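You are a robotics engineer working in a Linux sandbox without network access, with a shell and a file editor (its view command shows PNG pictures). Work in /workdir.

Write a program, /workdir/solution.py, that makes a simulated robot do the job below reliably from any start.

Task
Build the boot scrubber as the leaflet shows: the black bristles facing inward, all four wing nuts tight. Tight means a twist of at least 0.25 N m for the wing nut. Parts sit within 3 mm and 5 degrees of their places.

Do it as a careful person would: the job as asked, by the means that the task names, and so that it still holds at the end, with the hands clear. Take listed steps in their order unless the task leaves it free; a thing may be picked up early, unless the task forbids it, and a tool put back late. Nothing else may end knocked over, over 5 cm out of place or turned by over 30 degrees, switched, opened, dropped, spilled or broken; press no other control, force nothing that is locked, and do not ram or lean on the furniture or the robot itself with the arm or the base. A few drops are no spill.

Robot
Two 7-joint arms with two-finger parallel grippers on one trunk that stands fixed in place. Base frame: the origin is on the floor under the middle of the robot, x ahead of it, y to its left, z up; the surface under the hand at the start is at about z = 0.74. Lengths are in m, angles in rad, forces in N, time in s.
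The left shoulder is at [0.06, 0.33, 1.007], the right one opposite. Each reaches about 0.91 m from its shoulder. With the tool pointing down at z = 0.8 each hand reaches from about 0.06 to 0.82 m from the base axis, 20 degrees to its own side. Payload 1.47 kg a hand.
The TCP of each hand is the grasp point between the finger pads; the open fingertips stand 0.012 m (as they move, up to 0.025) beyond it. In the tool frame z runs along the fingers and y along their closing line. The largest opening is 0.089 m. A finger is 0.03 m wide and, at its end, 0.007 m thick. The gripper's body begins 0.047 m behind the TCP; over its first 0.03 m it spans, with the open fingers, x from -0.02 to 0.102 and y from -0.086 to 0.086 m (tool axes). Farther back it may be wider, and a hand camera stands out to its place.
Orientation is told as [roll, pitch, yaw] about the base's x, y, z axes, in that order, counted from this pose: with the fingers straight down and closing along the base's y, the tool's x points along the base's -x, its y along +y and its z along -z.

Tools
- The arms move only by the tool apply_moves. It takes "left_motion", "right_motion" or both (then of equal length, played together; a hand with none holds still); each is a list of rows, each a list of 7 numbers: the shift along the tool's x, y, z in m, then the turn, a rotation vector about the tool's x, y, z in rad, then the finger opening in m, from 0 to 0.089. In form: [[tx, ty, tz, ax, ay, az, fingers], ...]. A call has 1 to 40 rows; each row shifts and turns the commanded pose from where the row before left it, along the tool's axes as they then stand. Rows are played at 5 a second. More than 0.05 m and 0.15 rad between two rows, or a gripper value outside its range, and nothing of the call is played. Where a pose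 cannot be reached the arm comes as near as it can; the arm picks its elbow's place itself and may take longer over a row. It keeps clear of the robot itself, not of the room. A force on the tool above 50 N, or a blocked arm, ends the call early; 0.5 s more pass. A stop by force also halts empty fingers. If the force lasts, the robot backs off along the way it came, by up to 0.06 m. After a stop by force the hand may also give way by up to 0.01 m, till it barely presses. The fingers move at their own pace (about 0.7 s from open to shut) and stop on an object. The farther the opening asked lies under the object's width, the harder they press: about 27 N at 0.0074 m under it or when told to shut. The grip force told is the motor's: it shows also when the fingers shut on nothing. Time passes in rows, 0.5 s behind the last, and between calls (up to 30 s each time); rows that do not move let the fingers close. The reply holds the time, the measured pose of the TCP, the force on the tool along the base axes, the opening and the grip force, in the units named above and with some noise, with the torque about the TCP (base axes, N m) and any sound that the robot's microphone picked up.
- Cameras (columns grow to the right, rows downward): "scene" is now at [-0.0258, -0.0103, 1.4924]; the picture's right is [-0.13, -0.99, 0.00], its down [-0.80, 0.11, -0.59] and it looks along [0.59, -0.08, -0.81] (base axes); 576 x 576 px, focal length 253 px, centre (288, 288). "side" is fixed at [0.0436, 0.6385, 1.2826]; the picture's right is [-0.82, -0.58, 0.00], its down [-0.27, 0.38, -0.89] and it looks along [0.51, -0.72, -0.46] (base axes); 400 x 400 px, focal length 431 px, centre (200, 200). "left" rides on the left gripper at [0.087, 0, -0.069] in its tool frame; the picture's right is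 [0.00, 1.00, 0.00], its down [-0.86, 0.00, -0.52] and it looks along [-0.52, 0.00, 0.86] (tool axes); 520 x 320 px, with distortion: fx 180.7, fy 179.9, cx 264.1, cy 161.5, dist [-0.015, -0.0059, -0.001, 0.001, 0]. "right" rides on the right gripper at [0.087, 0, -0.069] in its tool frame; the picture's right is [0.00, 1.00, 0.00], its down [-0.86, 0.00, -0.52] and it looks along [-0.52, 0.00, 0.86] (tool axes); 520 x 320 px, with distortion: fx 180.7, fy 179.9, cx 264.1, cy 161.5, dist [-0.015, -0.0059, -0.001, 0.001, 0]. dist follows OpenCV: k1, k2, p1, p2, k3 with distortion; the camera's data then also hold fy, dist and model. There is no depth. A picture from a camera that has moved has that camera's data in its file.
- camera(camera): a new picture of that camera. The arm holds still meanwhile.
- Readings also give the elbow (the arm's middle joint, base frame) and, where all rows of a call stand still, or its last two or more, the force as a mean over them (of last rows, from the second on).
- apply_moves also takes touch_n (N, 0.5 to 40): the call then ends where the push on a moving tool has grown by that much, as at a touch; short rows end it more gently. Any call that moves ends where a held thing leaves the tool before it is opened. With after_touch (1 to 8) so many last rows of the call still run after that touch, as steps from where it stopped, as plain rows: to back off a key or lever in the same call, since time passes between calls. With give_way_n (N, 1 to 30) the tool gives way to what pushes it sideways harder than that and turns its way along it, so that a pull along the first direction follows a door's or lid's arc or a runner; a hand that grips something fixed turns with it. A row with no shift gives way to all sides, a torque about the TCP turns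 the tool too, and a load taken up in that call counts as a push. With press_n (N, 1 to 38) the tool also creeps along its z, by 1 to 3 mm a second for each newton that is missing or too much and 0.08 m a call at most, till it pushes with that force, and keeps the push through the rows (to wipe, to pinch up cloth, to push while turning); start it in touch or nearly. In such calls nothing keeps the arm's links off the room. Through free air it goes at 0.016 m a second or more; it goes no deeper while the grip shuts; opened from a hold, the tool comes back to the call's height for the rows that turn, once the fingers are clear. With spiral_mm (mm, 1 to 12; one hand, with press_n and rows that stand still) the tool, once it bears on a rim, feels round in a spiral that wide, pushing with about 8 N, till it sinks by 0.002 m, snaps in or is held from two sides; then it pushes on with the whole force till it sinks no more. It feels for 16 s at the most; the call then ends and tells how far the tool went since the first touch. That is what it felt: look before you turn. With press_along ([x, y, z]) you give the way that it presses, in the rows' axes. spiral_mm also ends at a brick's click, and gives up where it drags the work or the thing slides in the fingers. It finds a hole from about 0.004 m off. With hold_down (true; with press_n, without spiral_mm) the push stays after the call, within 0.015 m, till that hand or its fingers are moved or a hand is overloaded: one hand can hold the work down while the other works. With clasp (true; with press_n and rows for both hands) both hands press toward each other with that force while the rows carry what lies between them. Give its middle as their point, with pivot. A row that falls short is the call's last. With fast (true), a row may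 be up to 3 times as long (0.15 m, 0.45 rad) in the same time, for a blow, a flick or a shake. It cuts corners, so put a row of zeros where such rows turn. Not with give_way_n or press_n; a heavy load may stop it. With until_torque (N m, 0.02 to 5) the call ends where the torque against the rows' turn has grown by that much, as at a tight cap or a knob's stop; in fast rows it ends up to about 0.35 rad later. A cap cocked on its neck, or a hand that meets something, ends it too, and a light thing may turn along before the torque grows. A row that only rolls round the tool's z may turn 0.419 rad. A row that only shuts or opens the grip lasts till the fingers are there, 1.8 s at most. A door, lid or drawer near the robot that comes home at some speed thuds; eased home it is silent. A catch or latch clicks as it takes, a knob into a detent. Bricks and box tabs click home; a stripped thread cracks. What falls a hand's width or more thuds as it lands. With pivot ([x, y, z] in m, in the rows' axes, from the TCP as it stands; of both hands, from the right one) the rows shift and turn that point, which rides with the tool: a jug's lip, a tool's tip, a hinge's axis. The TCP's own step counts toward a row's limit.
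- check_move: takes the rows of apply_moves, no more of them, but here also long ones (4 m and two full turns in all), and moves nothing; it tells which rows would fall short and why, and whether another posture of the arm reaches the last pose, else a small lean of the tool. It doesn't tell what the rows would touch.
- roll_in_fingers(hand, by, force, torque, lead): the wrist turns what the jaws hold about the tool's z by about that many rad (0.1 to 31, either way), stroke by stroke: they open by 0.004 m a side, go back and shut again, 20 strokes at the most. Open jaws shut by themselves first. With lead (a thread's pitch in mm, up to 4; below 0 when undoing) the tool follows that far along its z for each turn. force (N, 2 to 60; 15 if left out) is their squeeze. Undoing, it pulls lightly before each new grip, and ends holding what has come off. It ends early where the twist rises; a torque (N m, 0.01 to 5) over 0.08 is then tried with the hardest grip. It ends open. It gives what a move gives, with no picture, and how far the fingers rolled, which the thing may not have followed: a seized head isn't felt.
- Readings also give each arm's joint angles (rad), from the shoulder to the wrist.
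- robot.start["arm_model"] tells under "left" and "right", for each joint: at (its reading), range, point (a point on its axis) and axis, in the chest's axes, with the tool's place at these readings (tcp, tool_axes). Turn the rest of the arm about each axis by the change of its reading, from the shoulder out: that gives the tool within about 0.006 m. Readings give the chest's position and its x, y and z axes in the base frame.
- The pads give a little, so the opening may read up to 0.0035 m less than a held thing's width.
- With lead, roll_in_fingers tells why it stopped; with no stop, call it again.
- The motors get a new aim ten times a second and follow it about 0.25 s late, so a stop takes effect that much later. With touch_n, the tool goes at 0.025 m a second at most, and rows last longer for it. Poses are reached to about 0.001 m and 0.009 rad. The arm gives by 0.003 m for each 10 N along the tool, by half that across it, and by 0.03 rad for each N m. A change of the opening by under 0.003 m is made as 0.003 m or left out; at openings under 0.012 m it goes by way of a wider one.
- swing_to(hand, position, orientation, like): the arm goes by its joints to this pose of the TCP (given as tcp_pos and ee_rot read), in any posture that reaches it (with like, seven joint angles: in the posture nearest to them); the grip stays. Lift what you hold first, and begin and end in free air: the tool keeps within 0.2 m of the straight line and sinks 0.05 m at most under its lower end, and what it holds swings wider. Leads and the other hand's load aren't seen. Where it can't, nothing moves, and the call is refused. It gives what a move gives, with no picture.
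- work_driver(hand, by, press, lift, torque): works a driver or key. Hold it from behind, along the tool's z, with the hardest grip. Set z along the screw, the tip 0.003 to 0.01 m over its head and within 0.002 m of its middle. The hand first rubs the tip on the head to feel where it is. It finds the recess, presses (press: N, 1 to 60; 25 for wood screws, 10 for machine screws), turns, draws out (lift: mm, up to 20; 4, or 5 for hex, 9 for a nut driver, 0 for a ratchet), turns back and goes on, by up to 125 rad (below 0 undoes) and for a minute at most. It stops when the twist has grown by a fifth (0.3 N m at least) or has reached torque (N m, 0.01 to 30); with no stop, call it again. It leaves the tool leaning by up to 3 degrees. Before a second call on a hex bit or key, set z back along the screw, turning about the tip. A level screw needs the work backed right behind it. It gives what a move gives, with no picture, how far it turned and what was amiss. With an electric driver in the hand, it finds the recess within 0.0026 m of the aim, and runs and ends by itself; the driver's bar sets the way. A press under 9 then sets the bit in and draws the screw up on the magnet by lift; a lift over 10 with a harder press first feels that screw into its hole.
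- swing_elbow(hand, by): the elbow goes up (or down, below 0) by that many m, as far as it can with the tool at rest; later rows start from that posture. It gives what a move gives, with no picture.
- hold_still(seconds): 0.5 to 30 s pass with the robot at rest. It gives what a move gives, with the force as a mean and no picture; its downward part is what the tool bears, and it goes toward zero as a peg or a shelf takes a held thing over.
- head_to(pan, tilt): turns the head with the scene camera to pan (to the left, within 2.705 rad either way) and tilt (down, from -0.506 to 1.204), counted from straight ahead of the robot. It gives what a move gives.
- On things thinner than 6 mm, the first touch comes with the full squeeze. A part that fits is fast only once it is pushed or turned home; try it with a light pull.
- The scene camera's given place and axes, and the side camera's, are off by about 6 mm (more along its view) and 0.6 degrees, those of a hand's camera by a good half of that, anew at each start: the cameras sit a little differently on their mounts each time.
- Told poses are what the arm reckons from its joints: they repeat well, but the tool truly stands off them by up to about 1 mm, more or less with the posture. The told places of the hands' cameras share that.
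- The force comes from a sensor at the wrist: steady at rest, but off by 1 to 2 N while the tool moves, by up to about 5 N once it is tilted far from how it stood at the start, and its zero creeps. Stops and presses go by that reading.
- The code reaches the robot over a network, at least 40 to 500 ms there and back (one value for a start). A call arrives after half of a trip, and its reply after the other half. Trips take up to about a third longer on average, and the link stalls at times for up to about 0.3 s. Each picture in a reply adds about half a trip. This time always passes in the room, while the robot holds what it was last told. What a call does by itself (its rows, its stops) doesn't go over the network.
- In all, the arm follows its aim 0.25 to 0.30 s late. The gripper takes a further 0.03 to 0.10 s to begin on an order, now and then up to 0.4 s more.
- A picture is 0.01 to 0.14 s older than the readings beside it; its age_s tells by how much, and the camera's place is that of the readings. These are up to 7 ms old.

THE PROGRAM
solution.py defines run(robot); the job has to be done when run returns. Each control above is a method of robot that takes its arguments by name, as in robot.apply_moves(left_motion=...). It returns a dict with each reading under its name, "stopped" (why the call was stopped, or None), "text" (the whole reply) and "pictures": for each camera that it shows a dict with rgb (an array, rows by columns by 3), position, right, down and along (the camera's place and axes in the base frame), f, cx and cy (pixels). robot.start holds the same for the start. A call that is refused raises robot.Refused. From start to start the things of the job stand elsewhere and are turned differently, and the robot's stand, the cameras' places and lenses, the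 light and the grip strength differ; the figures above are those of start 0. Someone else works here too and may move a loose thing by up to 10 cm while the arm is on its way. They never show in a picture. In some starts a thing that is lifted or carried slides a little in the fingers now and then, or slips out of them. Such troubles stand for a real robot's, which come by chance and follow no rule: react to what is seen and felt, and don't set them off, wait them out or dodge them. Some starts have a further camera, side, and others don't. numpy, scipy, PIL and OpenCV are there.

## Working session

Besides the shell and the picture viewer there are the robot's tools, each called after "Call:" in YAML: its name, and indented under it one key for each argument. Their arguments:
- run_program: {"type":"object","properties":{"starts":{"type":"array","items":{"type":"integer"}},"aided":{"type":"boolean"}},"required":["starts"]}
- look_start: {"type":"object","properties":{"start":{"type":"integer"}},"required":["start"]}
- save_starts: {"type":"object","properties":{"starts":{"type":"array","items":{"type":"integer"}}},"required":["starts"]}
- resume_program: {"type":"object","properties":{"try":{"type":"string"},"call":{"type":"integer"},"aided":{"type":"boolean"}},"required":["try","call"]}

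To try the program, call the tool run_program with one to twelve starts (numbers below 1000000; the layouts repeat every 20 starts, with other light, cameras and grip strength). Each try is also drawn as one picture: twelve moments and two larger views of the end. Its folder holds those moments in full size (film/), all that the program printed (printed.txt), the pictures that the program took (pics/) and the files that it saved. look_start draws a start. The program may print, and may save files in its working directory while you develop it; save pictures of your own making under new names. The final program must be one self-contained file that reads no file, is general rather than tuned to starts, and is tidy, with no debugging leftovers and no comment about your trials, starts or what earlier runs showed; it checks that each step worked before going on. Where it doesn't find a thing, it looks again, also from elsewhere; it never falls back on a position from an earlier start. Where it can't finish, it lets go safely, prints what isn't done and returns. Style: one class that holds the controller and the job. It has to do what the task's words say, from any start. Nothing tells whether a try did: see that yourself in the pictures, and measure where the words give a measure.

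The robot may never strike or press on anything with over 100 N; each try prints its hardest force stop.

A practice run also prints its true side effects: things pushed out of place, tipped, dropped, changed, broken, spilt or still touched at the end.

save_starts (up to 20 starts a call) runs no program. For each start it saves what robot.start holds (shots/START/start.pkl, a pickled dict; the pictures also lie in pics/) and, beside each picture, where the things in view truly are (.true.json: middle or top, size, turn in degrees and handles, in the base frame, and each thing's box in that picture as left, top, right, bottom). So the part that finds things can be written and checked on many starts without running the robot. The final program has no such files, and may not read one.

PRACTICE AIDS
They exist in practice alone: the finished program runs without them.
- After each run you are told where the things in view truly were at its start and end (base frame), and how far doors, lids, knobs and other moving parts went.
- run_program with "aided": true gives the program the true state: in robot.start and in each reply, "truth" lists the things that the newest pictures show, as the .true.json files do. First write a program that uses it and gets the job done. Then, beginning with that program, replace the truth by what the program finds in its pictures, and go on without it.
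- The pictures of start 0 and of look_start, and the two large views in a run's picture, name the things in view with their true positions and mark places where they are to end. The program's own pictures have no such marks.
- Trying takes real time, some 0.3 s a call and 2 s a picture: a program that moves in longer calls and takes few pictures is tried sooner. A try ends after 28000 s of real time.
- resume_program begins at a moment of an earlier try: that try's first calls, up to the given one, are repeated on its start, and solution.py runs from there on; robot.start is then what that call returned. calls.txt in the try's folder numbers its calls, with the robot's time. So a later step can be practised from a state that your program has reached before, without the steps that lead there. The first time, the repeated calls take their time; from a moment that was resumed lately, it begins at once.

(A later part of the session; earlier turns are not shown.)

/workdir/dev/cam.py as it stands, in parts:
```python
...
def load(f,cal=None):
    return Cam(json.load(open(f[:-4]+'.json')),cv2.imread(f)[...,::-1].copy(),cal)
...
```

Call:
run_program:
  starts: [3,8,17,0,2,5,7,12]
  aided: true

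```text
start 3: the program ran to its end; ended at 1154 s after 634 calls; force stops 0; side effects: none; picture: runs/012_start3/film.png
truly, at the start (base frame, m): scrubber frame middle [0.45, 0.029, 0.794], turned -81.0 degrees; sole brush middle [0.432, 0.269, 0.761], turned -93.0 degrees; side brush middle [0.563, 0.384, 0.76], turned 70.0 degrees; sole brush middle [0.449, -0.191, 0.761], turned -87.0 degrees; side brush middle [0.531, -0.319, 0.76], turned -131.0 degrees; mud bar middle [0.282, 0.321, 0.766], turned -99.0 degrees; wing nut middle [0.27, -0.007, 0.751], turned -146.0 degrees; wing nut middle [0.299, -0.225, 0.759], turned 0.0 degrees; wing nut middle [0.255, -0.168, 0.751], turned 83.0 degrees; wing nut middle [0.373, -0.349, 0.751], turned 66.0 degrees; peg board middle [0.299, -0.255, 0.748], turned -90.0 degrees; slotted rest middle [0.282, 0.321, 0.748], turned -99.0 degrees; scrubber leaflet middle [0.745, 0.061, 0.873], turned -80.0 degrees
truly, at the end (base frame, m): scrubber frame middle [0.45, 0.029, 0.794], turned -81.0 degrees; sole brush middle [0.432, 0.269, 0.761], turned -93.0 degrees; side brush middle [0.448, 0.121, 0.812], turned -81.0 degrees; sole brush middle [0.449, -0.191, 0.761], turned -87.0 degrees; side brush middle [0.476, -0.06, 0.812], turned 99.0 degrees; mud bar middle [0.282, 0.321, 0.766], turned -99.0 degrees; wing nut middle [0.414, -0.083, 0.843], turned 165.0 degrees; wing nut middle [0.51, 0.144, 0.85], turned 9.0 degrees; wing nut middle [0.382, 0.125, 0.843], turned 71.0 degrees; wing nut middle [0.542, -0.063, 0.843], turned 75.0 degrees; slotted rest middle [0.282, 0.321, 0.748], turned -99.0 degrees; peg board middle [0.299, -0.255, 0.748], turned -90.0 degrees
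nut 0 0.84 True 0.8313742727597009
nut 2 0.67 True 0.8313412697558612
nut 1 0.5 True 0.8322782206208925
Not finished: there is no way to take the wing nut

start 8: the program ran to its end; ended at 1246 s after 777 calls; force stops 0; side effects: none; picture: runs/012_start8/film.png
truly, at the start (base frame, m): scrubber frame middle [0.423, 0.005, 0.794], turned 173.0 degrees; sole brush middle [0.453, 0.194, 0.761], turned -85.0 degrees; side brush middle [0.503, 0.362, 0.76], turned 30.0 degrees; sole brush middle [0.477, -0.187, 0.761], turned -94.0 degrees; side brush middle [0.411, -0.392, 0.76], turned -8.0 degrees; mud bar middle [0.296, 0.286, 0.766], turned -80.0 degrees; wing nut middle [0.333, -0.45, 0.751], turned -177.0 degrees; wing nut middle [0.513, -0.264, 0.751], turned 51.0 degrees; wing nut middle [0.256, -0.472, 0.751], turned -84.0 degrees; wing nut middle [0.291, -0.203, 0.759], turned -20.0 degrees; peg board middle [0.294, -0.284, 0.748], turned -76.0 degrees; scrubber leaflet middle [0.699, -0.008, 0.873], turned -92.0 degrees; slotted rest middle [0.296, 0.286, 0.748], turned -80.0 degrees
truly, at the end (base frame, m): scrubber frame middle [0.423, 0.004, 0.794], turned 173.0 degrees; sole brush middle [0.453, 0.194, 0.761], turned -85.0 degrees; side brush middle [0.332, 0.004, 0.812], turned -7.0 degrees; sole brush middle [0.477, -0.187, 0.761], turned -94.0 degrees; side brush middle [0.512, -0.02, 0.812], turned 173.0 degrees; mud bar middle [0.296, 0.286, 0.766], turned -80.0 degrees; wing nut middle [0.309, -0.059, 0.843], turned -124.0 degrees; wing nut middle [0.534, 0.043, 0.843], turned 60.0 degrees; wing nut middle [0.326, 0.07, 0.843], turned -59.0 degrees; slotted rest middle [0.296, 0.286, 0.748], turned -80.0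 degrees; peg board middle [0.294, -0.283, 0.748], turned -76.0 degrees
nut 2 0.6 True 0.8327302113987566
nut 3 0.5 True 0.8326763594904373
nut 1 0.73 True 0.8329653852180438
nut 0 0.77 True 0.8326139268448111
The boot scrubber is built.

start 17: the program ran to its end; ended at 593 s after 333 calls; force stops 0; side effects: none; picture: runs/012_start17/film.png
truly, at the start (base frame, m): scrubber frame middle [0.505, 0.084, 0.794], turned 175.0 degrees; sole brush middle [0.6, 0.279, 0.761], turned -92.0 degrees; side brush middle [0.513, 0.426, 0.76], turned 161.0 degrees; sole brush middle [0.592, -0.117, 0.761], turned -82.0 degrees; side brush middle [0.555, -0.214, 0.76], turned -95.0 degrees; mud bar middle [0.399, 0.298, 0.766], turned -68.0 degrees; wing nut middle [0.505, -0.296, 0.751], turned 40.0 degrees; wing nut middle [0.345, -0.106, 0.751], turned -2.0 degrees; wing nut middle [0.699, -0.185, 0.751], turned 162.0 degrees; wing nut middle [0.328, -0.265, 0.751], turned -132.0 degrees; peg board middle [0.399, -0.205, 0.748], turned -90.0 degrees; slotted rest middle [0.399, 0.298, 0.748], turned -68.0 degrees
truly, at the end (base frame, m): scrubber frame middle [0.505, 0.084, 0.794], turned 175.0 degrees; sole brush middle [0.6, 0.279, 0.761], turned -92.0 degrees; side brush middle [0.595, 0.063, 0.812], turned 175.0 degrees; sole brush middle [0.592, -0.117, 0.761], turned -82.0 degrees; side brush middle [0.413, 0.079, 0.812], turned -5.0 degrees; mud bar middle [0.399, 0.298, 0.766], turned -68.0 degrees; wing nut middle [0.505, -0.296, 0.751], turned 40.0 degrees; wing nut middle [0.395, 0.011, 0.862], turned 30.0 degrees; wing nut middle [0.604, -0.002, 0.843], turned 153.0 degrees; wing nut middle [0.394, 0.015, 0.85], turned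 -93.0 degrees; slotted rest middle [0.399, 0.298, 0.748], turned -68.0 degrees; peg board middle [0.399, -0.205, 0.748], turned -90.0 degrees
nut 3 0.54 True 0.8317052341090782
Not finished: there is no way to take the wing nut

start 0: the program ran to its end; ended at 1551 s after 888 calls; force stops 0; side effects: none; picture: runs/012_start0/film.png
truly, at the start (base frame, m): scrubber frame middle [0.481, -0.053, 0.794], turned -1.0 degrees; sole brush middle [0.565, 0.186, 0.761], turned -85.0 degrees; side brush middle [0.574, 0.291, 0.76], turned -78.0 degrees; sole brush middle [0.552, -0.247, 0.761], turned 98.0 degrees; side brush middle [0.693, -0.387, 0.76], turned -120.0 degrees; mud bar middle [0.392, 0.214, 0.766], turned -101.0 degrees; wing nut middle [0.663, -0.006, 0.751], turned -67.0 degrees; wing nut middle [0.347, -0.342, 0.751], turned 59.0 degrees; wing nut middle [0.343, -0.233, 0.751], turned -80.0 degrees; wing nut middle [0.408, -0.5, 0.751], turned 67.0 degrees; slotted rest middle [0.392, 0.214, 0.748], turned -101.0 degrees; peg board middle [0.399, -0.305, 0.748], turned -90.0 degrees; scrubber leaflet middle [0.837, 0.055, 0.873], turned -79.0 degrees
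truly, at the end (base frame, m): scrubber frame middle [0.478, -0.052, 0.794], turned 0.0 degrees; sole brush middle [0.448, -0.04, 0.773], turned 180.0 degrees; side brush middle [0.387, -0.04, 0.812], turned 0.0 degrees; sole brush middle [0.51, -0.039, 0.773], turned 180.0 degrees; side brush middle [0.569, -0.039, 0.812], turned -180.0 degrees; mud bar middle [0.479, -0.149, 0.774], turned -180.0 degrees; wing nut middle [0.584, 0.025, 0.843], turned -87.0 degrees; wing nut middle [0.374, 0.026, 0.843], turned 94.0 degrees; wing nut middle [0.373, -0.104, 0.843], turned -82.0 degrees; wing nut middle [0.583, -0.105, 0.843], turned 93.0 degrees; peg board middle [0.399, -0.305, 0.748], turned -90.0 degrees; slotted rest middle [0.392, 0.214, 0.748], turned -101.0 degrees
nut 1 0.6900000000000001 True 0.8316537711996991
nut 0 0.55 True 0.832081950882438
nut 3 0.82 True 0.8325588839950846
nut 2 0.55 True 0.8320126943204023
The boot scrubber is built.

start 2: the program ran to its end; ended at 1790 s after 984 calls; force stops 0; side effects: none; picture: runs/012_start2/film.png
truly, at the start (base frame, m): scrubber frame middle [0.483, 0.077, 0.794], turned -98.0 degrees; sole brush middle [0.481, 0.286, 0.761], turned -89.0 degrees; side brush middle [0.554, 0.439, 0.76], turned 49.0 degrees; sole brush middle [0.581, -0.16, 0.761], turned 80.0 degrees; side brush middle [0.443, -0.392, 0.76], turned 2.0 degrees; mud bar middle [0.381, 0.401, 0.766], turned -97.0 degrees; wing nut middle [0.517, -0.245, 0.751], turned -62.0 degrees; wing nut middle [0.315, 0.19, 0.751], turned -80.0 degrees; wing nut middle [0.305, -0.263, 0.751], turned -96.0 degrees; wing nut middle [0.388, -0.13, 0.759], turned -176.0 degrees; peg board middle [0.365, -0.214, 0.748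], turned -92.0 degrees; slotted rest middle [0.381, 0.401, 0.748], turned -97.0 degrees
truly, at the end (base frame, m): scrubber frame middle [0.482, 0.077, 0.794], turned -98.0 degrees; sole brush middle [0.5, 0.106, 0.773], turned -98.0 degrees; side brush middle [0.509, 0.165, 0.812], turned -98.0 degrees; sole brush middle [0.49, 0.045, 0.773], turned 82.0 degrees; side brush middle [0.482, -0.015, 0.812], turned 82.0 degrees; mud bar middle [0.386, 0.09, 0.774], turned -98.0 degrees; wing nut middle [0.544, -0.039, 0.843], turned -60.0 degrees; wing nut middle [0.446, 0.188, 0.843], turned -87.0 degrees; wing nut middle [0.627, 0.01, 0.749], turned 149.0 degrees; wing nut middle [0.415, -0.019, 0.843], turned -179.0 degrees; slotted rest middle [0.38, 0.401, 0.748], turned -97.0 degrees; peg board middle [0.367, -0.214, 0.748], turned -93.0 degrees
nut 1 0.5700000000000001 True 0.8320950077697864
nut 0 0.66 True 0.8309696256429682
nut 2 0.6 True 0.8313216171974637
Not finished: there is no way to take the wing nut

start 5: the program ran to its end; ended at 1385 s after 731 calls; force stops 0; side effects: none; picture: runs/012_start5/film.png
truly, at the start (base frame, m): scrubber frame middle [0.434, 0.049, 0.794], turned -90.0 degrees; sole brush middle [0.375, 0.295, 0.761], turned 4.0 degrees; side brush middle [0.527, 0.371, 0.76], turned -54.0 degrees; sole brush middle [0.485, -0.134, 0.761], turned -88.0 degrees; side brush middle [0.45, -0.26, 0.76], turned 84.0 degrees; mud bar middle [0.285, 0.328, 0.766], turned -99.0 degrees; wing nut middle [0.41, -0.436, 0.751], turned -64.0 degrees; wing nut middle [0.447, -0.341, 0.751], turned -139.0 degrees; wing nut middle [0.264, -0.102, 0.751], turned -74.0 degrees; wing nut middle [0.377, -0.363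, 0.751], turned 0.0 degrees; peg board middle [0.299, -0.255, 0.748], turned -90.0 degrees; slotted rest middle [0.285, 0.328, 0.748], turned -99.0 degrees
truly, at the end (base frame, m): scrubber frame middle [0.434, 0.049, 0.794], turned -90.0 degrees; sole brush middle [0.447, 0.08, 0.773], turned -90.0 degrees; side brush middle [0.447, 0.14, 0.812], turned -90.0 degrees; sole brush middle [0.446, 0.018, 0.773], turned -90.0 degrees; side brush middle [0.447, -0.041, 0.812], turned 90.0 degrees; mud bar middle [0.337, 0.048, 0.774], turned -90.0 degrees; wing nut middle [0.512, 0.154, 0.85], turned 0.0 degrees; wing nut middle [0.511, -0.056, 0.843], turned -148.0 degrees; wing nut middle [0.381, -0.056, 0.843], turned -113.0 degrees; wing nut middle [0.382, 0.154, 0.843], turned 37.0 degrees; slotted rest middle [0.282, 0.328, 0.748], turned -99.0 degrees; peg board middle [0.299, -0.255, 0.748], turned -90.0 degrees
nut 0 0.6 True 0.8321930263946344
nut 2 0.54 True 0.8324738932993107
nut 1 0.5599999999999999 True 0.8320365045879901
Not finished: there is no way to take the wing nut

start 7: the program ran to its end; ended at 1160 s after 736 calls; force stops 0; side effects: none; picture: runs/012_start7/film.png
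truly, at the start (base frame, m): scrubber frame middle [0.59, 0.027, 0.794], turned 92.0 degrees; sole brush middle [0.629, 0.257, 0.761], turned -78.0 degrees; side brush middle [0.663, 0.387, 0.76], turned -114.0 degrees; sole brush middle [0.593, -0.184, 0.761], turned 105.0 degrees; side brush middle [0.775, -0.318, 0.76], turned -69.0 degrees; mud bar middle [0.43, 0.248, 0.766], turned -85.0 degrees; wing nut middle [0.578, -0.422, 0.751], turned -97.0 degrees; wing nut middle [0.395, -0.203, 0.751], turned 160.0 degrees; wing nut middle [0.532, -0.3, 0.751], turned -160.0 degrees; wing nut middle [0.44, -0.147, 0.759], turned 8.0 degrees; peg board middle [0.449, -0.255, 0.748], turned -90.0 degrees; slotted rest middle [0.43, 0.248, 0.748], turned -85.0 degrees
truly, at the end (base frame, m): scrubber frame middle [0.59, 0.026, 0.794], turned 92.0 degrees; sole brush middle [0.577, 0.057, 0.773], turned -88.0 degrees; side brush middle [0.575, 0.116, 0.812], turned -88.0 degrees; sole brush middle [0.58, -0.006, 0.773], turned 92.0 degrees; side brush middle [0.581, -0.064, 0.812], turned 92.0 degrees; mud bar middle [0.688, 0.03, 0.774], turned -88.0 degrees; wing nut middle [0.647, -0.076, 0.843], turned -84.0 degrees; wing nut middle [0.495, -0.147, 0.748], turned 29.0 degrees; wing nut middle [0.517, -0.082, 0.843], turned -114.0 degrees; wing nut middle [0.389, -0.195, 0.749], turned 7.0 degrees; slotted rest middle [0.43, 0.249, 0.748], turned -85.0 degrees; peg board middle [0.449, -0.255, 0.748], turned -90.0 degrees
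nut 3 0.56 True 0.8326074740605076
nut 1 0.86 True 0.8317337115533071
Not finished: there is no way to take the wing nut

start 12: the program ran to its end; ended at 1460 s after 873 calls; force stops 0; side effects: none; picture: runs/012_start12/film.png
truly, at the start (base frame, m): scrubber frame middle [0.479, -0.041, 0.794], turned -180.0 degrees; sole brush middle [0.518, 0.17, 0.761], turned 122.0 degrees; side brush middle [0.459, 0.335, 0.76], turned -54.0 degrees; sole brush middle [0.539, -0.211, 0.761], turned 98.0 degrees; side brush middle [0.501, -0.422, 0.76], turned -27.0 degrees; mud bar middle [0.365, 0.16, 0.766], turned -98.0 degrees; wing nut middle [0.346, -0.488, 0.751], turned 7.0 degrees; wing nut middle [0.378, -0.528, 0.751], turned 3.0 degrees; wing nut middle [0.509, -0.284, 0.751], turned 4.0 degrees; wing nut middle [0.312, -0.378, 0.759], turned -34.0 degrees; peg board middle [0.293, -0.33, 0.748], turned -82.0 degrees; scrubber leaflet middle [0.749, -0.065, 0.873], turned -92.0 degrees; slotted rest middle [0.365, 0.16, 0.748], turned -98.0 degrees
truly, at the end (base frame, m): scrubber frame middle [0.479, -0.041, 0.794], turned -180.0 degrees; sole brush middle [0.448, -0.054, 0.773], turned -180.0 degrees; side brush middle [0.57, -0.054, 0.812], turned -180.0 degrees; sole brush middle [0.51, -0.053, 0.773], turned -180.0 degrees; side brush middle [0.388, -0.055, 0.812], turned 0.0 degrees; mud bar middle [0.478, 0.056, 0.774], turned -180.0 degrees; wing nut middle [0.374, -0.119, 0.843], turned 36.0 degrees; wing nut middle [0.374, 0.011, 0.843], turned 59.0 degrees; wing nut middle [0.584, -0.118, 0.843], turned 4.0 degrees; wing nut middle [0.584, 0.012, 0.843], turned -23.0 degrees; peg board middle [0.298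, -0.333, 0.748], turned -82.0 degrees
nut 3 0.62 True 0.8304914145943701
nut 2 0.55 True 0.8310358425710137
nut 0 0.96 True 0.8312440749083544
nut 1 0.5700000000000001 True 0.8309356182196912
The boot scrubber is built.
```

```bash
cd /workdir; for s in 3 5; do echo == $s; tail -n 60 runs/012_start$s/log.txt | grep -v "STOP\|CURVE\|TRUTH" | tail -n 32 | cut -c1-230; done
```

```text
== 3
 596 p 96   1074   plan_mounting = plan(right c1.3 seat3 ax0 off0 w0.041 op0.055 gc0.0 <0.3002 -0.2238 0.7770 y90.2 t180.0> tw2.0 -> <0.5105 0.1452 0.8678 y98.8 t179.9> tw2.2)  wing nut<0.3002 -0.2238 0.7493 y0.2 t0.0> cpu0.3
 596 p 96   1074   > pick wing nut<0.3002 -0.2238 0.7493 y0.2 t0.0> plan(right c1.3 seat3 ax0 off0 w0.041 op0.055 gc0.0 <0.3002 -0.2238 0.7770 y90.2 t180.0> tw2.0 -> <0.5105 0.1452 0.8678 y98.8 t179.9> tw2.2)
 598 p 97   1081    track = True  wing nut<0.2998 -0.2234 0.7493 y-0.9 t0.0> ERR[0.8 1.6 0.8] tt0 cpu0.0 sup [0.72] 1
 599 p 97   1083      play 2 {'touch_n': 6} z0.7975 w0.0552 F [0.8, 0.3, 0.0] T [-0.05, 0.13, 0.01] tw2.00
 603 p 97   1088      play 5 {'touch_n': 6} z0.7771 w0.0552 F [0.7, 0.5, -0.4] T [-0.07, 0.11, 0.01] tw2.01
 609 p 98   1096    measure_hold = True  wing nut<0.3003 -0.2229 0.7700 y-0.6 t0.1> hold<0.0000 -0.0001 -0.0269 y90.0 t0.1> ERR[0.3 2.1 1.5] tt0 cpu0.1 sup [0.74, 0.76, 0.36, 0.4, 0.76] 5
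 609 p 98   1096   pick = True  wing nut<0.3003 -0.2229 0.7700 y-0.6 t0.1> hold<0.0000 -0.0001 -0.0269 y90.0 t0.1> cpu0.2
 609 p 98   1096   > insert wing nut<0.3003 -0.2229 0.7700 y-0.6 t0.1> plan(right c1.3 seat3 ax0 off0 w0.041 op0.055 gc0.0 <0.3002 -0.2238 0.7770 y90.2 t180.0> tw2.0 -> <0.5105 0.1452 0.8678 y98.8 t179.9> tw2.2)
 610 p 98   1103    carry_to = True  wing nut<0.5118 0.1450 0.8800 y8.8 t0.1> hold<0.0000 -0.0001 -0.0269 y90.0 t0.1> cpu0.1
 611 p 99   1103    measure_hold = True  wing nut<0.5115 0.1449 0.8800 y8.8 t0.1> hold<0.0001 -0.0004 -0.0269 y90.0 t0.1> ERR[-0.5  1.9  1.5] tt1 cpu0.1 sup [0.78, 0.75, 0.33, 0.33, 0.78] 5
 611 p 99   1103    track_frame = True frame<0.4622 0.0315 0.7401 y8.7 t0.1> cpu0.0 sup [0.87] 1
 612 p 99   1106      play 7 {'touch_n': 5} z0.8808 w0.0409 F [0.6, 0.0, -0.6] T [0.0, 0.1, 0.02] tw2.23
 613 p100   1106    measure_hold = True  wing nut<0.5102 0.1445 0.8532 y8.8 t0.4> hold<0.0001 -0.0004 -0.0276 y90.0 t0.1> ERR[-0.8  1.5  0.6] tt0 cpu0.1 sup [0.76, 0.5, 0.43, 0.33, 0.73] 5
 613 p100   1106    track_frame = True frame<0.4626 0.0317 0.7401 y8.7 t0.1> cpu0.0 sup [0.87] 1
 617 p100   1112       play 14 {'touch_n': 4} z0.8763 w0.0409 F [0.1, 0.2, -0.4] T [-0.01, 0.12, -0.01] tw2.23
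 618 p100   1119       play 27 {'touch_n': 15} z0.8756 w0.0409 F [-0.5, 1.1, 0.7] T [0.03, 0.16, 0.0] tw2.22
 619 p100   1120       play 11 {'touch_n': 4} z0.8754 w0.0409 F [-0.2, 0.6, -0.1] T [0.0, 0.17, 0.01] tw2.23
 619 p100   1120    lower = 0.0077  cpu0.0
 621 p101   1122    measure_hold = True  wing nut<0.5114 0.1455 0.8550 y8.7 t0.1> hold<0.0002 -0.0003 -0.0278 y90.0 t0.1> ERR[-0.6  1.5  0.5] tt1 cpu0.1 sup [0.77, 0.48, 0.37, 0.38, 0.75] 5
 621 p101   1122    track_frame = True frame<0.4625 0.0318 0.7401 y8.7 t0.1> cpu0.0 sup [0.83] 1
 625 p101   1128       play 14 {'touch_n': 4} z0.8755 w0.0409 F [0.3, -0.2, -0.2] T [0.03, 0.14, 0.0] tw2.23
 626 p101   1134       play 27 {'touch_n': 15} z0.8732 w0.0409 F [-1.8, 0.0, -1.4] T [-0.02, 0.19, 0.01] tw2.23
 627 p101   1136       play 8 {'touch_n': 4} z0.8717 w0.0409 F [-2.0, -0.5, -0.7] T [0.01, 0.2, 0.02] tw2.23
 627 p101   1136    lower = 0.0039  cpu0.0
 627 p101   1136   insert = True  wing nut<0.5106 0.1459 0.8439 y8.5 t0.2> hold<0.0002 -0.0003 -0.0278 y90.0 t0.1> cpu0.6
 633 p103   1146    track_frame = True frame<0.4625 0.0315 0.7401 y8.7 t0.1> cpu0.1 sup [0.9] 1
 633 p103   1146    recognise = <0.5020 0.1266 0.7942 y36.5 t19.3>  cpu0.4 sup [0.89, 0.88, 1.0, 1.0, 0.0] 5
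 633 p103   1146   inspect = True  wing nut<0.5020 0.1266 0.7942 y36.5 t19.3> ERR[-10.7 -19.6 -45.9] tt0 cpu0.5
 633 p103   1146   seat_of = None  wing nut<0.5020 0.1266 0.7942 y36.5 t19.3> cpu0.0
 633 p103   1146   plan_mounting = None  wing nut<0.5020 0.1266 0.7942 y36.5 t19.3> cpu0.7
 633 p103   1146   plan_relay = None  wing nut<0.5020 0.1266 0.7942 y36.5 t19.3> cpu0.7
 634 p103   1154  END [('side brush', 1), ('side brush', 0), ('wing nut', 2), ('wing nut', 1), ('wing nut', 0)]
== 5
 698 p121   1308   track_frame = True frame<0.4455 0.0499 0.7400 y0.0 t0.1> cpu0.1 sup [0.73] 1
 698 p121   1308   recognise = <0.3812 0.1545 0.8320 y-143.1 t0.4>  cpu0.6 sup [0.74, 0.39, 0.42, 0.62, 0.75, 0.74] 6
 698 p121   1308  inspect = True  wing nut<0.3812 0.1545 0.8320 y-143.1 t0.4> ERR[-0.8  0.6 -0.5] tt0 cpu0.7
 698 p121   1308  > mount wing nut
 698 p121   1308   plan_mounting = plan(right c1.7 seat3 ax0 off0 w0.041 op0.055 gc0.0 <0.4102 -0.4335 0.7677 y17.4 t180.0> tw2.6 -> <0.5107 0.1548 0.8677 y90.0 t179.9> tw2.4)  wing nut<0.4102 -0.4335 0.7400 y-72.6 t0.0> cpu0.2
 702 p123   1320    recognise = <0.4092 -0.4352 0.7403 y-64.2 t0.0>  cpu0.5 sup [0.84, 0.83, 0.84, 0.84, 0.83] 5
 702 p123   1320   inspect = True  wing nut<0.4092 -0.4352 0.7403 y-64.2 t0.0> ERR[-0.8  0.8 -0.2] tt0 cpu0.6
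 702 p123   1320   seat_of = None  wing nut<0.4092 -0.4352 0.7403 y-64.2 t0.0> cpu0.0
 703 p123   1320   plan_mounting = plan(right c1.7 seat3 ax0 off0 w0.041 op0.055 gc0.0 <0.4092 -0.4352 0.7680 y25.8 t180.0> tw2.4 -> <0.5107 0.1548 0.8677 y90.0 t179.9> tw2.4)  wing nut<0.4092 -0.4352 0.7403 y-64.2 t0.0> cpu0.2
 703 p123   1320   > pick wing nut<0.4092 -0.4352 0.7403 y-64.2 t0.0> plan(right c1.7 seat3 ax0 off0 w0.041 op0.055 gc0.0 <0.4092 -0.4352 0.7680 y25.8 t180.0> tw2.4 -> <0.5107 0.1548 0.8677 y90.0 t179.9> tw2.4)
 705 p124   1328    track = True  wing nut<0.4095 -0.4356 0.7404 y-64.1 t0.0> ERR[-0.5  0.4 -0.2] tt0 cpu0.0 sup [0.8] 1
 706 p124   1330      play 2 {'touch_n': 6} z0.7891 w0.0543 F [-0.1, -0.2, 0.0] T [0.04, -0.03, 0.01] tw2.39
 710 p124   1336      play 5 {'touch_n': 6} z0.7675 w0.0543 F [-0.1, -0.2, 0.1] T [0.03, -0.03, 0.01] tw2.39
 716 p125   1344    measure_hold = True  wing nut<0.4091 -0.4356 0.7592 y-63.9 t0.1> hold<-0.0000 -0.0003 -0.0289 y90.0 t0.0> ERR[-0.9  0.4 -0.4] tt0 cpu0.1 sup [0.75, 0.74, 0.31, 0.31, 0.76] 5
 716 p125   1344   pick = True  wing nut<0.4091 -0.4356 0.7592 y-63.9 t0.1> hold<-0.0000 -0.0003 -0.0289 y90.0 t0.0> cpu0.2
 716 p125   1344   > insert wing nut<0.4091 -0.4356 0.7592 y-63.9 t0.1> plan(right c1.7 seat3 ax0 off0 w0.041 op0.055 gc0.0 <0.4092 -0.4352 0.7680 y25.8 t180.0> tw2.4 -> <0.5107 0.1548 0.8677 y90.0 t179.9> tw2.4)
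 717 p125   1352    carry_to = True  wing nut<0.5122 0.1542 0.8797 y-0.1 t0.4> hold<-0.0000 -0.0003 -0.0289 y90.0 t0.0> cpu0.2
 718 p126   1352    measure_hold = True  wing nut<0.5125 0.1543 0.8803 y-0.1 t0.5> hold<-0.0001 -0.0000 -0.0283 y90.0 t0.0> ERR[-0.5 -0.7 -0.2] tt0 cpu1.4 sup [0.69, 0.66, 0.35, 0.38, 0.68, 0.66, 0.67, 0.68] 80
 718 p126   1352    track_frame = True frame<0.4457 0.0494 0.7400 y-0.0 t0.1> cpu0.0 sup [0.86] 1
 719 p126   1356      play 7 {'touch_n': 5} z0.8824 w0.0409 F [0.0, -0.3, -0.1] T [0.06, -0.01, 0.01] tw2.39
 720 p127   1356    measure_hold = True  wing nut<0.5106 0.1552 0.8539 y-0.1 t0.3> hold<-0.0001 0.0002 -0.0285 y90.0 t0.0> ERR[-0.4  0.1 -0.6] tt0 cpu1.5 sup [0.63, 0.64, 0.36, 0.31, 0.64, 0.66, 0.63, 0.65] 80
 720 p127   1356    track_frame = True frame<0.4459 0.0497 0.7400 y-0.1 t0.1> cpu0.0 sup [0.8] 1
 724 p127   1366       play 13 {'touch_n': 4} z0.8678 w0.0409 F [0.2, -0.5, 0.4] T [0.04, 0.01, 0.01] tw2.39
 724 p127   1366    lower = -0.0007  cpu0.0
 724 p127   1366   insert = True  wing nut<0.5114 0.1541 0.8393 y-0.1 t0.2> hold<-0.0001 0.0002 -0.0285 y90.0 t0.0> cpu3.2
 730 p129   1375    track_frame = True frame<0.4459 0.0498 0.7400 y-0.1 t0.1> cpu0.1 sup [0.85] 1
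 730 p129   1375    recognise = <0.4827 0.1070 0.7506 y-168.0 t0.0>  cpu0.5 sup [0.83, 0.84, 1.0, 0.53, 0.0, 0.86] 6
 730 p129   1375   inspect = True  wing nut<0.4827 0.1070 0.7506 y-168.0 t0.0> ERR[-29.3 -47.  -88.9] tt0 cpu0.6
 730 p129   1375   seat_of = None  wing nut<0.4827 0.1070 0.7506 y-168.0 t0.0> cpu0.0
 730 p129   1375   plan_mounting = None  wing nut<0.4827 0.1070 0.7506 y-168.0 t0.0> cpu0.9
 730 p129   1375   plan_relay = None  wing nut<0.4827 0.1070 0.7506 y-168.0 t0.0> cpu0.9
 731 p129   1384  END [('sole brush', 1), ('sole brush', 0), ('side brush', 0), ('side brush', 1), ('mud bar', 0), ('wing nut', 1), ('wing nut', 2), ('wing nut', 0)]
```

```bash
cd /workdir; grep -h "CURVE\|TRUTH\|tighten\|SOUND" runs/012_start0/log.txt | head -70 | cut -c1-170
```

```text
 242 p 61    525  > tighten right wing nut<0.3747 -0.1037 0.8397 y-60.4 t0.0>
 251 p 62    540   TRUTH [0.375, -0.104, 0.85] 161.0 0 [([0.481, -0.054, 0.794], -1.0)]
 259 p 63    552   TRUTH [0.375, -0.104, 0.849] -18.0 0 [([0.481, -0.054, 0.794], -1.0)]
 267 p 64    564   TRUTH [0.375, -0.104, 0.848] 163.0 0 [([0.481, -0.054, 0.794], -1.0)]
 275 p 65    575   TRUTH [0.375, -0.104, 0.848] -18.0 0 [([0.481, -0.054, 0.794], -1.0)]
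 283 p 66    586   TRUTH [0.375, -0.104, 0.847] 162.0 0 [([0.481, -0.054, 0.794], -1.0)]
 291 p 67    599   TRUTH [0.375, -0.104, 0.847] -18.0 0 [([0.481, -0.054, 0.794], -1.0)]
 299 p 68    610   TRUTH [0.375, -0.104, 0.846] 161.0 0 [([0.481, -0.054, 0.794], -1.0)]
 307 p 69    623   TRUTH [0.375, -0.104, 0.845] -20.0 0 [([0.481, -0.054, 0.794], -1.0)]
 315 p 70    636   TRUTH [0.375, -0.104, 0.845] 162.0 0 [([0.481, -0.054, 0.794], -1.0)]
 323 p 71    647   TRUTH [0.375, -0.104, 0.844] -18.0 0 [([0.481, -0.054, 0.794], -1.0)]
 331 p 72    661   TRUTH [0.375, -0.104, 0.843] 161.0 0 [([0.481, -0.054, 0.794], -1.0)]
 339 p 73    676   TRUTH [0.375, -0.104, 0.843] -18.0 0 [([0.481, -0.054, 0.794], -1.0)]
 347 p 73    688   CURVE tw2.308 [0.01, -0.03, -0.01] [-0.2, -0.2, 0.0] 0.022 0.1
 349 p 73    690   CURVE tw2.342 [0.01, -0.04, 0.0] [-0.2, -0.2, 0.3] 0.022 0.0
 351 p 73    692   CURVE tw2.383 [0.04, -0.03, 0.01] [-0.3, -0.1, 0.4] 0.022 0.5
 353 p 73    695   CURVE tw2.424 [0.04, -0.04, 0.0] [-0.3, -0.3, 0.1] 0.0255 1.0
 355 p 73    697   CURVE tw2.459 [0.04, -0.03, 0.17] [0.0, 0.1, 0.0] 0.0231 3.2
 357 p 73    700   CURVE tw2.499 [0.07, -0.07, 0.52] [0.6, -0.8, 0.2] 0.0227 14.4
 359 p 73    703   CURVE tw2.539 [0.01, -0.06, -0.01] [-0.4, -0.1, 0.0] 0.0245 0.1
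 361 p 73    705   CURVE tw2.579 [-0.01, -0.08, 0.1] [-0.8, 0.3, -0.1] 0.0227 2.3
 363 p 73    708   CURVE tw2.608 [-0.08, -0.07, 0.54] [0.2, -0.7, 0.3] 0.0234 14.8
 366 p 73    712  tighten = 0.6900  wing nut<0.3745 -0.1038 0.8316 y-83.2 t0.3> cpu0.4
 401 p 83    776  > tighten right wing nut<0.5848 -0.1081 0.8397 y118.4 t0.5>
 410 p 84    795   TRUTH [0.585, -0.108, 0.85] 119.0 0 [([0.481, -0.054, 0.794], -1.0)]
 418 p 85    808   TRUTH [0.585, -0.108, 0.85] -31.0 0 [([0.481, -0.054, 0.794], -1.0)]
 426 p 86    820   TRUTH [0.585, -0.108, 0.849] 148.0 0 [([0.481, -0.054, 0.794], -1.0)]
 434 p 87    833   TRUTH [0.585, -0.108, 0.848] -32.0 0 [([0.481, -0.054, 0.794], -1.0)]
 442 p 88    844   TRUTH [0.585, -0.108, 0.848] 147.0 0 [([0.481, -0.054, 0.794], -1.0)]
 450 p 89    856   TRUTH [0.585, -0.108, 0.847] -32.0 0 [([0.481, -0.054, 0.794], -1.0)]
 458 p 90    868   TRUTH [0.585, -0.108, 0.847] 149.0 0 [([0.481, -0.054, 0.794], -1.0)]
 466 p 91    880   TRUTH [0.585, -0.108, 0.846] -33.0 0 [([0.481, -0.054, 0.794], -1.0)]
 474 p 92    892   TRUTH [0.585, -0.108, 0.845] 149.0 0 [([0.481, -0.054, 0.794], -1.0)]
 482 p 93    904   TRUTH [0.585, -0.108, 0.845] -31.0 0 [([0.481, -0.054, 0.794], -1.0)]
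 490 p 94    920   TRUTH [0.585, -0.108, 0.844] 150.0 0 [([0.481, -0.054, 0.794], -1.0)]
 498 p 95    934   TRUTH [0.585, -0.108, 0.843] -31.0 0 [([0.481, -0.054, 0.794], -1.0)]
 506 p 96    948   TRUTH [0.585, -0.108, 0.843] 149.0 0 [([0.481, -0.054, 0.794], -1.0)]
 514 p 96    960   CURVE tw2.121 [0.02, -0.03, 0.0] [-0.2, -0.3, -0.2] 0.0224 0.1
 516 p 96    962   CURVE tw2.156 [0.04, -0.04, 0.0] [-0.3, -0.4, 0.1] 0.0224 0.0
 518 p 96    965   CURVE tw2.203 [0.02, -0.05, 0.0] [-0.4, -0.3, -0.1] 0.0224 0.0
 520 p 96    967   CURVE tw2.240 [0.01, -0.04, 0.04] [0.0, -0.3, 0.2] 0.0227 1.0
 522 p 96    970   CURVE tw2.271 [0.03, -0.07, -0.01] [-0.5, -0.3, 0.2] 0.0311 0.1
 524 p 96    972   CURVE tw2.314 [0.05, -0.05, 0.0] [-0.3, -0.5, -0.2] 0.0241 0.1
 526 p 96    975   CURVE tw2.359 [0.07, -0.02, 0.09] [-0.1, -0.5, 0.0] 0.0224 2.1
 528 p 96    977   CURVE tw2.396 [0.05, -0.06, 0.28] [0.1, 0.0, 0.1] 0.0234 4.4
 530 p 96    980   CURVE tw2.436 [0.05, -0.04, 0.0] [-0.3, -0.5, -0.2] 0.0287 2.1
 532 p 96    983   CURVE tw2.459 [0.01, -0.03, 0.0] [-0.3, -0.1, -0.2] 0.0224 0.0
 534 p 96    986   CURVE tw2.503 [-0.01, -0.07, 0.61] [0.2, -0.8, 0.0] 0.0234 16.8
 537 p 96    990  tighten = 0.5500  wing nut<0.5844 -0.1081 0.8312 y-90.1 t0.2> cpu0.5
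 574 p106   1063  > tighten right wing nut<0.3774 0.0259 0.8398 y-61.3 t0.2>
 583 p107   1076   TRUTH [0.377, 0.026, 0.85] -6.0 0 [([0.481, -0.054, 0.794], -1.0)]
 591 p108   1088   TRUTH [0.377, 0.026, 0.849] 175.0 0 [([0.481, -0.054, 0.794], -1.0)]
 599 p109   1100   TRUTH [0.377, 0.026, 0.849] -5.0 0 [([0.481, -0.054, 0.794], -1.0)]
 607 p110   1112   TRUTH [0.377, 0.026, 0.848] 174.0 0 [([0.481, -0.054, 0.794], -1.0)]
 615 p111   1124   TRUTH [0.377, 0.026, 0.847] -6.0 0 [([0.481, -0.054, 0.794], -1.0)]
 623 p112   1136   TRUTH [0.377, 0.026, 0.847] 175.0 0 [([0.481, -0.054, 0.794], -1.0)]
 631 p113   1147   TRUTH [0.377, 0.026, 0.846] -5.0 0 [([0.481, -0.054, 0.794], -1.0)]
 639 p114   1159   TRUTH [0.377, 0.026, 0.845] 174.0 0 [([0.481, -0.054, 0.794], -1.0)]
 647 p115   1171   TRUTH [0.377, 0.026, 0.845] -5.0 0 [([0.481, -0.054, 0.794], -1.0)]
 655 p116   1183   TRUTH [0.377, 0.026, 0.844] 175.0 0 [([0.481, -0.054, 0.794], -1.0)]
 663 p117   1197   TRUTH [0.377, 0.026, 0.843] -6.0 0 [([0.481, -0.054, 0.794], -1.0)]
 671 p118   1212   TRUTH [0.377, 0.026, 0.843] 174.0 0 [([0.481, -0.054, 0.794], -1.0)]
 679 p118   1224   CURVE tw2.579 [-0.03, -0.04, 0.02] [0.2, 0.4, 0.1] 0.0213 0.8
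 681 p118   1226   CURVE tw2.616 [-0.03, -0.03, 0.12] [0.2, 0.9, -0.3] 0.0224 2.6
 683 p118   1229   CURVE tw2.657 [0.0, 0.01, 0.02] [-0.8, 0.5, -0.5] 0.022 0.1
 685 p118   1232   CURVE tw2.697 [-0.02, -0.04, 0.17] [0.0, 0.0, 0.1] 0.0231 2.8
 687 p118   1234   CURVE tw2.735 [-0.01, -0.01, 0.01] [0.0, -0.1, -0.2] 0.0311 0.1
 689 p118   1237   CURVE tw2.777 [0.02, 0.01, 0.01] [0.1, -0.2, -0.2] 0.0245 0.1
 691 p118   1239   CURVE tw2.820 [0.01, -0.05, 0.09] [-0.1, 0.3, -0.1] 0.0227 2.8
 693 p118   1242   CURVE tw2.844 [-0.16, -0.08, 0.56] [0.2, -1.0, 0.3] 0.0234 14.3
```

```bash
cd /workdir; cat > dev/rc.py <<'E'
import pickle,sys
from types import SimpleNamespace as Record
st,rec,cases=pickle.load(open(f'/workdir/runs/{sys.argv[1]}/rec.pkl','rb'))
a,b=int(sys.argv[2]),int(sys.argv[3]); h=sys.argv[4]
for i in range(a-1,b):
    n,k,r=rec[i]
    m=k.get(h+'_motion')
    d=f"{len(m)}x{[round(x,4) for x in m[-1]]}" if m else ''
    print(i+1,n[:5],d,{a:b for a,b in k.items() if 'motion' not in a},*( [r.get('t'),'yaw',r.get(h+'_ee_rot',[0,0,0])[2],'T',r.get(h+'_wrist_torque'),'w',r.get(h+'_width'),'g',r.get(h+'_grip_force'),(r.get('stopped') or '')[:60]] if isinstance(r,dict) else [r]))
E
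python dev/rc.py 012_start0 508 536 right | cut -c1-220; python - <<'E'
import pickle
st,rec,cases=pickle.load(open('/workdir/runs/012_start0/rec.pkl','rb'))
print(rec[521][2]['text']); print(rec[522][2]['text'])
print([o for o in rec[505][2]['truth'] if 'nut' in o['name']][:1])
E
```

```text
508 apply 2x[0.0, 0.0, 0.0, 0.0, 0.0, 0.0, 0.052] {} 952.4 yaw -1.082 T [0.03, -0.01, 0.0] w 0.0522 g 0.1 
509 apply 2x[0.0, 0.0, 0.0, 0.0, 0.0, 0.0, 0.052] {} 953.7 yaw -1.082 T [-0.01, -0.04, 0.0] w 0.0522 g 0.0 
510 apply 2x[0.0, 0.0, 0.0, 0.0, 0.0, 0.0, 0.052] {} 954.9 yaw -1.082 T [0.03, -0.01, 0.0] w 0.0522 g 0.2 
511 apply 1x[0, 0, 0, 0, 0, 0, 0.022] {} 956.1 yaw -1.082 T [0.0, 0.03, 0.02] w 0.0224 g 0.8 
512 apply 21x[0, 0, 0, 0, 0, np.float64(0.1494), 0.022] {'until_torque': 0.12} 957.9 yaw -1.683 T [0.0, -0.07, 0.01] w 0.0227 g 0.6 stopped in row 6 (right hand): the torque grew by the amount
513 hold_  {'seconds': 0.5} 959.1 yaw -1.681 T [0.04, -0.04, 0.0] w 0.0224 g 0.0 
514 apply 1x[0, 0, 0, 0, 0, 0.04, 0.022] {} 960.1 yaw -1.721 T [0.02, -0.03, 0.0] w 0.0224 g 0.1 
515 hold_  {'seconds': 0.5} 961.4 yaw -1.721 T [0.03, -0.01, -0.01] w 0.0224 g 0.0 
516 apply 1x[0, 0, 0, 0, 0, 0.04, 0.022] {} 962.4 yaw -1.756 T [0.04, -0.04, 0.0] w 0.0224 g 0.0 
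517 hold_  {'seconds': 0.5} 963.6 yaw -1.756 T [0.06, -0.05, 0.0] w 0.0224 g 0.0 
518 apply 1x[0, 0, 0, 0, 0, 0.04, 0.022] {} 964.6 yaw -1.803 T [0.02, -0.05, 0.0] w 0.0224 g 0.0 
519 hold_  {'seconds': 0.5} 965.8 yaw -1.801 T [-0.01, -0.07, 0.0] w 0.0224 g 0.0 
520 apply 1x[0, 0, 0, 0, 0, 0.04, 0.022] {} 966.8 yaw -1.84 T [0.01, -0.04, 0.04] w 0.0227 g 1.0 
521 hold_  {'seconds': 0.5} 968.1 yaw -1.84 T [0.05, -0.05, 0.05] w 0.0227 g 0.8 
522 apply 1x[0, 0, 0, 0, 0, 0.04, 0.022] {} 969.6 yaw -1.871 T [0.03, -0.07, -0.01] w 0.0311 g 0.1 
523 hold_  {'seconds': 0.5} 970.9 yaw -1.876 T [0.02, -0.04, 0.04] w 0.0227 g 1.2 
524 apply 1x[0, 0, 0, 0, 0, 0.04, 0.022] {} 972.4 yaw -1.913 T [0.05, -0.05, 0.0] w 0.0241 g 0.1 
525 hold_  {'seconds': 0.5} 973.7 yaw -1.92 T [0.03, -0.05, 0.0] w 0.0213 g 0.0 
526 apply 1x[0, 0, 0, 0, 0, 0.04, 0.022] {} 974.6 yaw -1.958 T [0.07, -0.02, 0.09] w 0.0224 g 2.1 
527 hold_  {'seconds': 0.5} 975.9 yaw -1.957 T [0.03, -0.03, 0.09] w 0.0224 g 2.0 
528 apply 1x[0, 0, 0, 0, 0, 0.04, 0.022] {} 976.9 yaw -1.995 T [0.05, -0.06, 0.28] w 0.0234 g 4.4 
529 hold_  {'seconds': 0.5} 978.1 yaw -1.996 T [0.02, -0.05, 0.0] w 0.022 g 0.2 
530 apply 1x[0, 0, 0, 0, 0, 0.04, 0.022] {} 979.9 yaw -2.035 T [0.05, -0.04, 0.0] w 0.0287 g 2.1 
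531 hold_  {'seconds': 0.5} 981.1 yaw -2.035 T [0.04, -0.06, 0.01] w 0.0224 g 0.0 
532 apply 1x[0, 0, 0, 0, 0, 0.04, 0.022] {} 982.8 yaw -2.058 T [0.01, -0.03, 0.0] w 0.0224 g 0.0 
533 hold_  {'seconds': 0.5} 984.1 yaw -2.072 T [0.03, -0.02, 0.0] w 0.0308 g 0.0 
534 apply 1x[0, 0, 0, 0, 0, 0.04, 0.022] {} 985.6 yaw -2.101 T [-0.01, -0.07, 0.61] w 0.0234 g 16.8 
535 hold_  {'seconds': 0.5} 986.9 yaw -2.11 T [0.0, -0.06, 0.55] w 0.0234 g 15.6 
536 apply 1x[0, 0, 0, 0, 0, 0, 0.052] {} 988.1 yaw -2.122 T [0.05, -0.05, 0.01] w 0.0514 g 0.1 
t: 969.6
left_tcp_pos: [0.2406, 0.4794, 1.0528]
left_ee_rot: [0.003, -0.004, 1.595]
left_force: [0.7, 0.2, -0.1]
left_wrist_torque: [-0.05, 0.1, 0.0]
left_width: 0.0605
left_grip_force: 0.1
left_joint angles: [1.419, -1.763, -0.464, 2.295, -0.784, 2.477, -0.696]
left_elbow: [0.0381, 0.627, 0.9969]
right_tcp_pos: [0.5845, -0.1083, 0.8622]
right_ee_rot: [-0.002, -0.002, -1.871]
right_force: [-0.5, -
t: 970.9
left_tcp_pos: [0.2406, 0.4794, 1.0528]
left_ee_rot: [0.003, -0.004, 1.595]
left_force: [0.5, 0.2, -0.1]
left_mean force: [0.51, 0.24, 0.0]
left_wrist_torque: [-0.06, 0.08, 0.0]
left_width: 0.0605
left_grip_force: 0.0
left_joint angles: [1.417, -1.763, -0.464, 2.295, -0.784, 2.477, -0.696]
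left_elbow: [0.0381, 0.627, 0.9969]
right_tcp_pos: [0.5845, -0.1083, 0.8622]
right_ee_rot: [-0.002, -
[{'name': 'wing nut', 'centre': [0.663, -0.006, 0.751], 'size': [0.041, 0.018, 0.021], 'yaw': -67.0, 'tilt': 0, 'foot_top_z': [0.74, 0.761]}]
```

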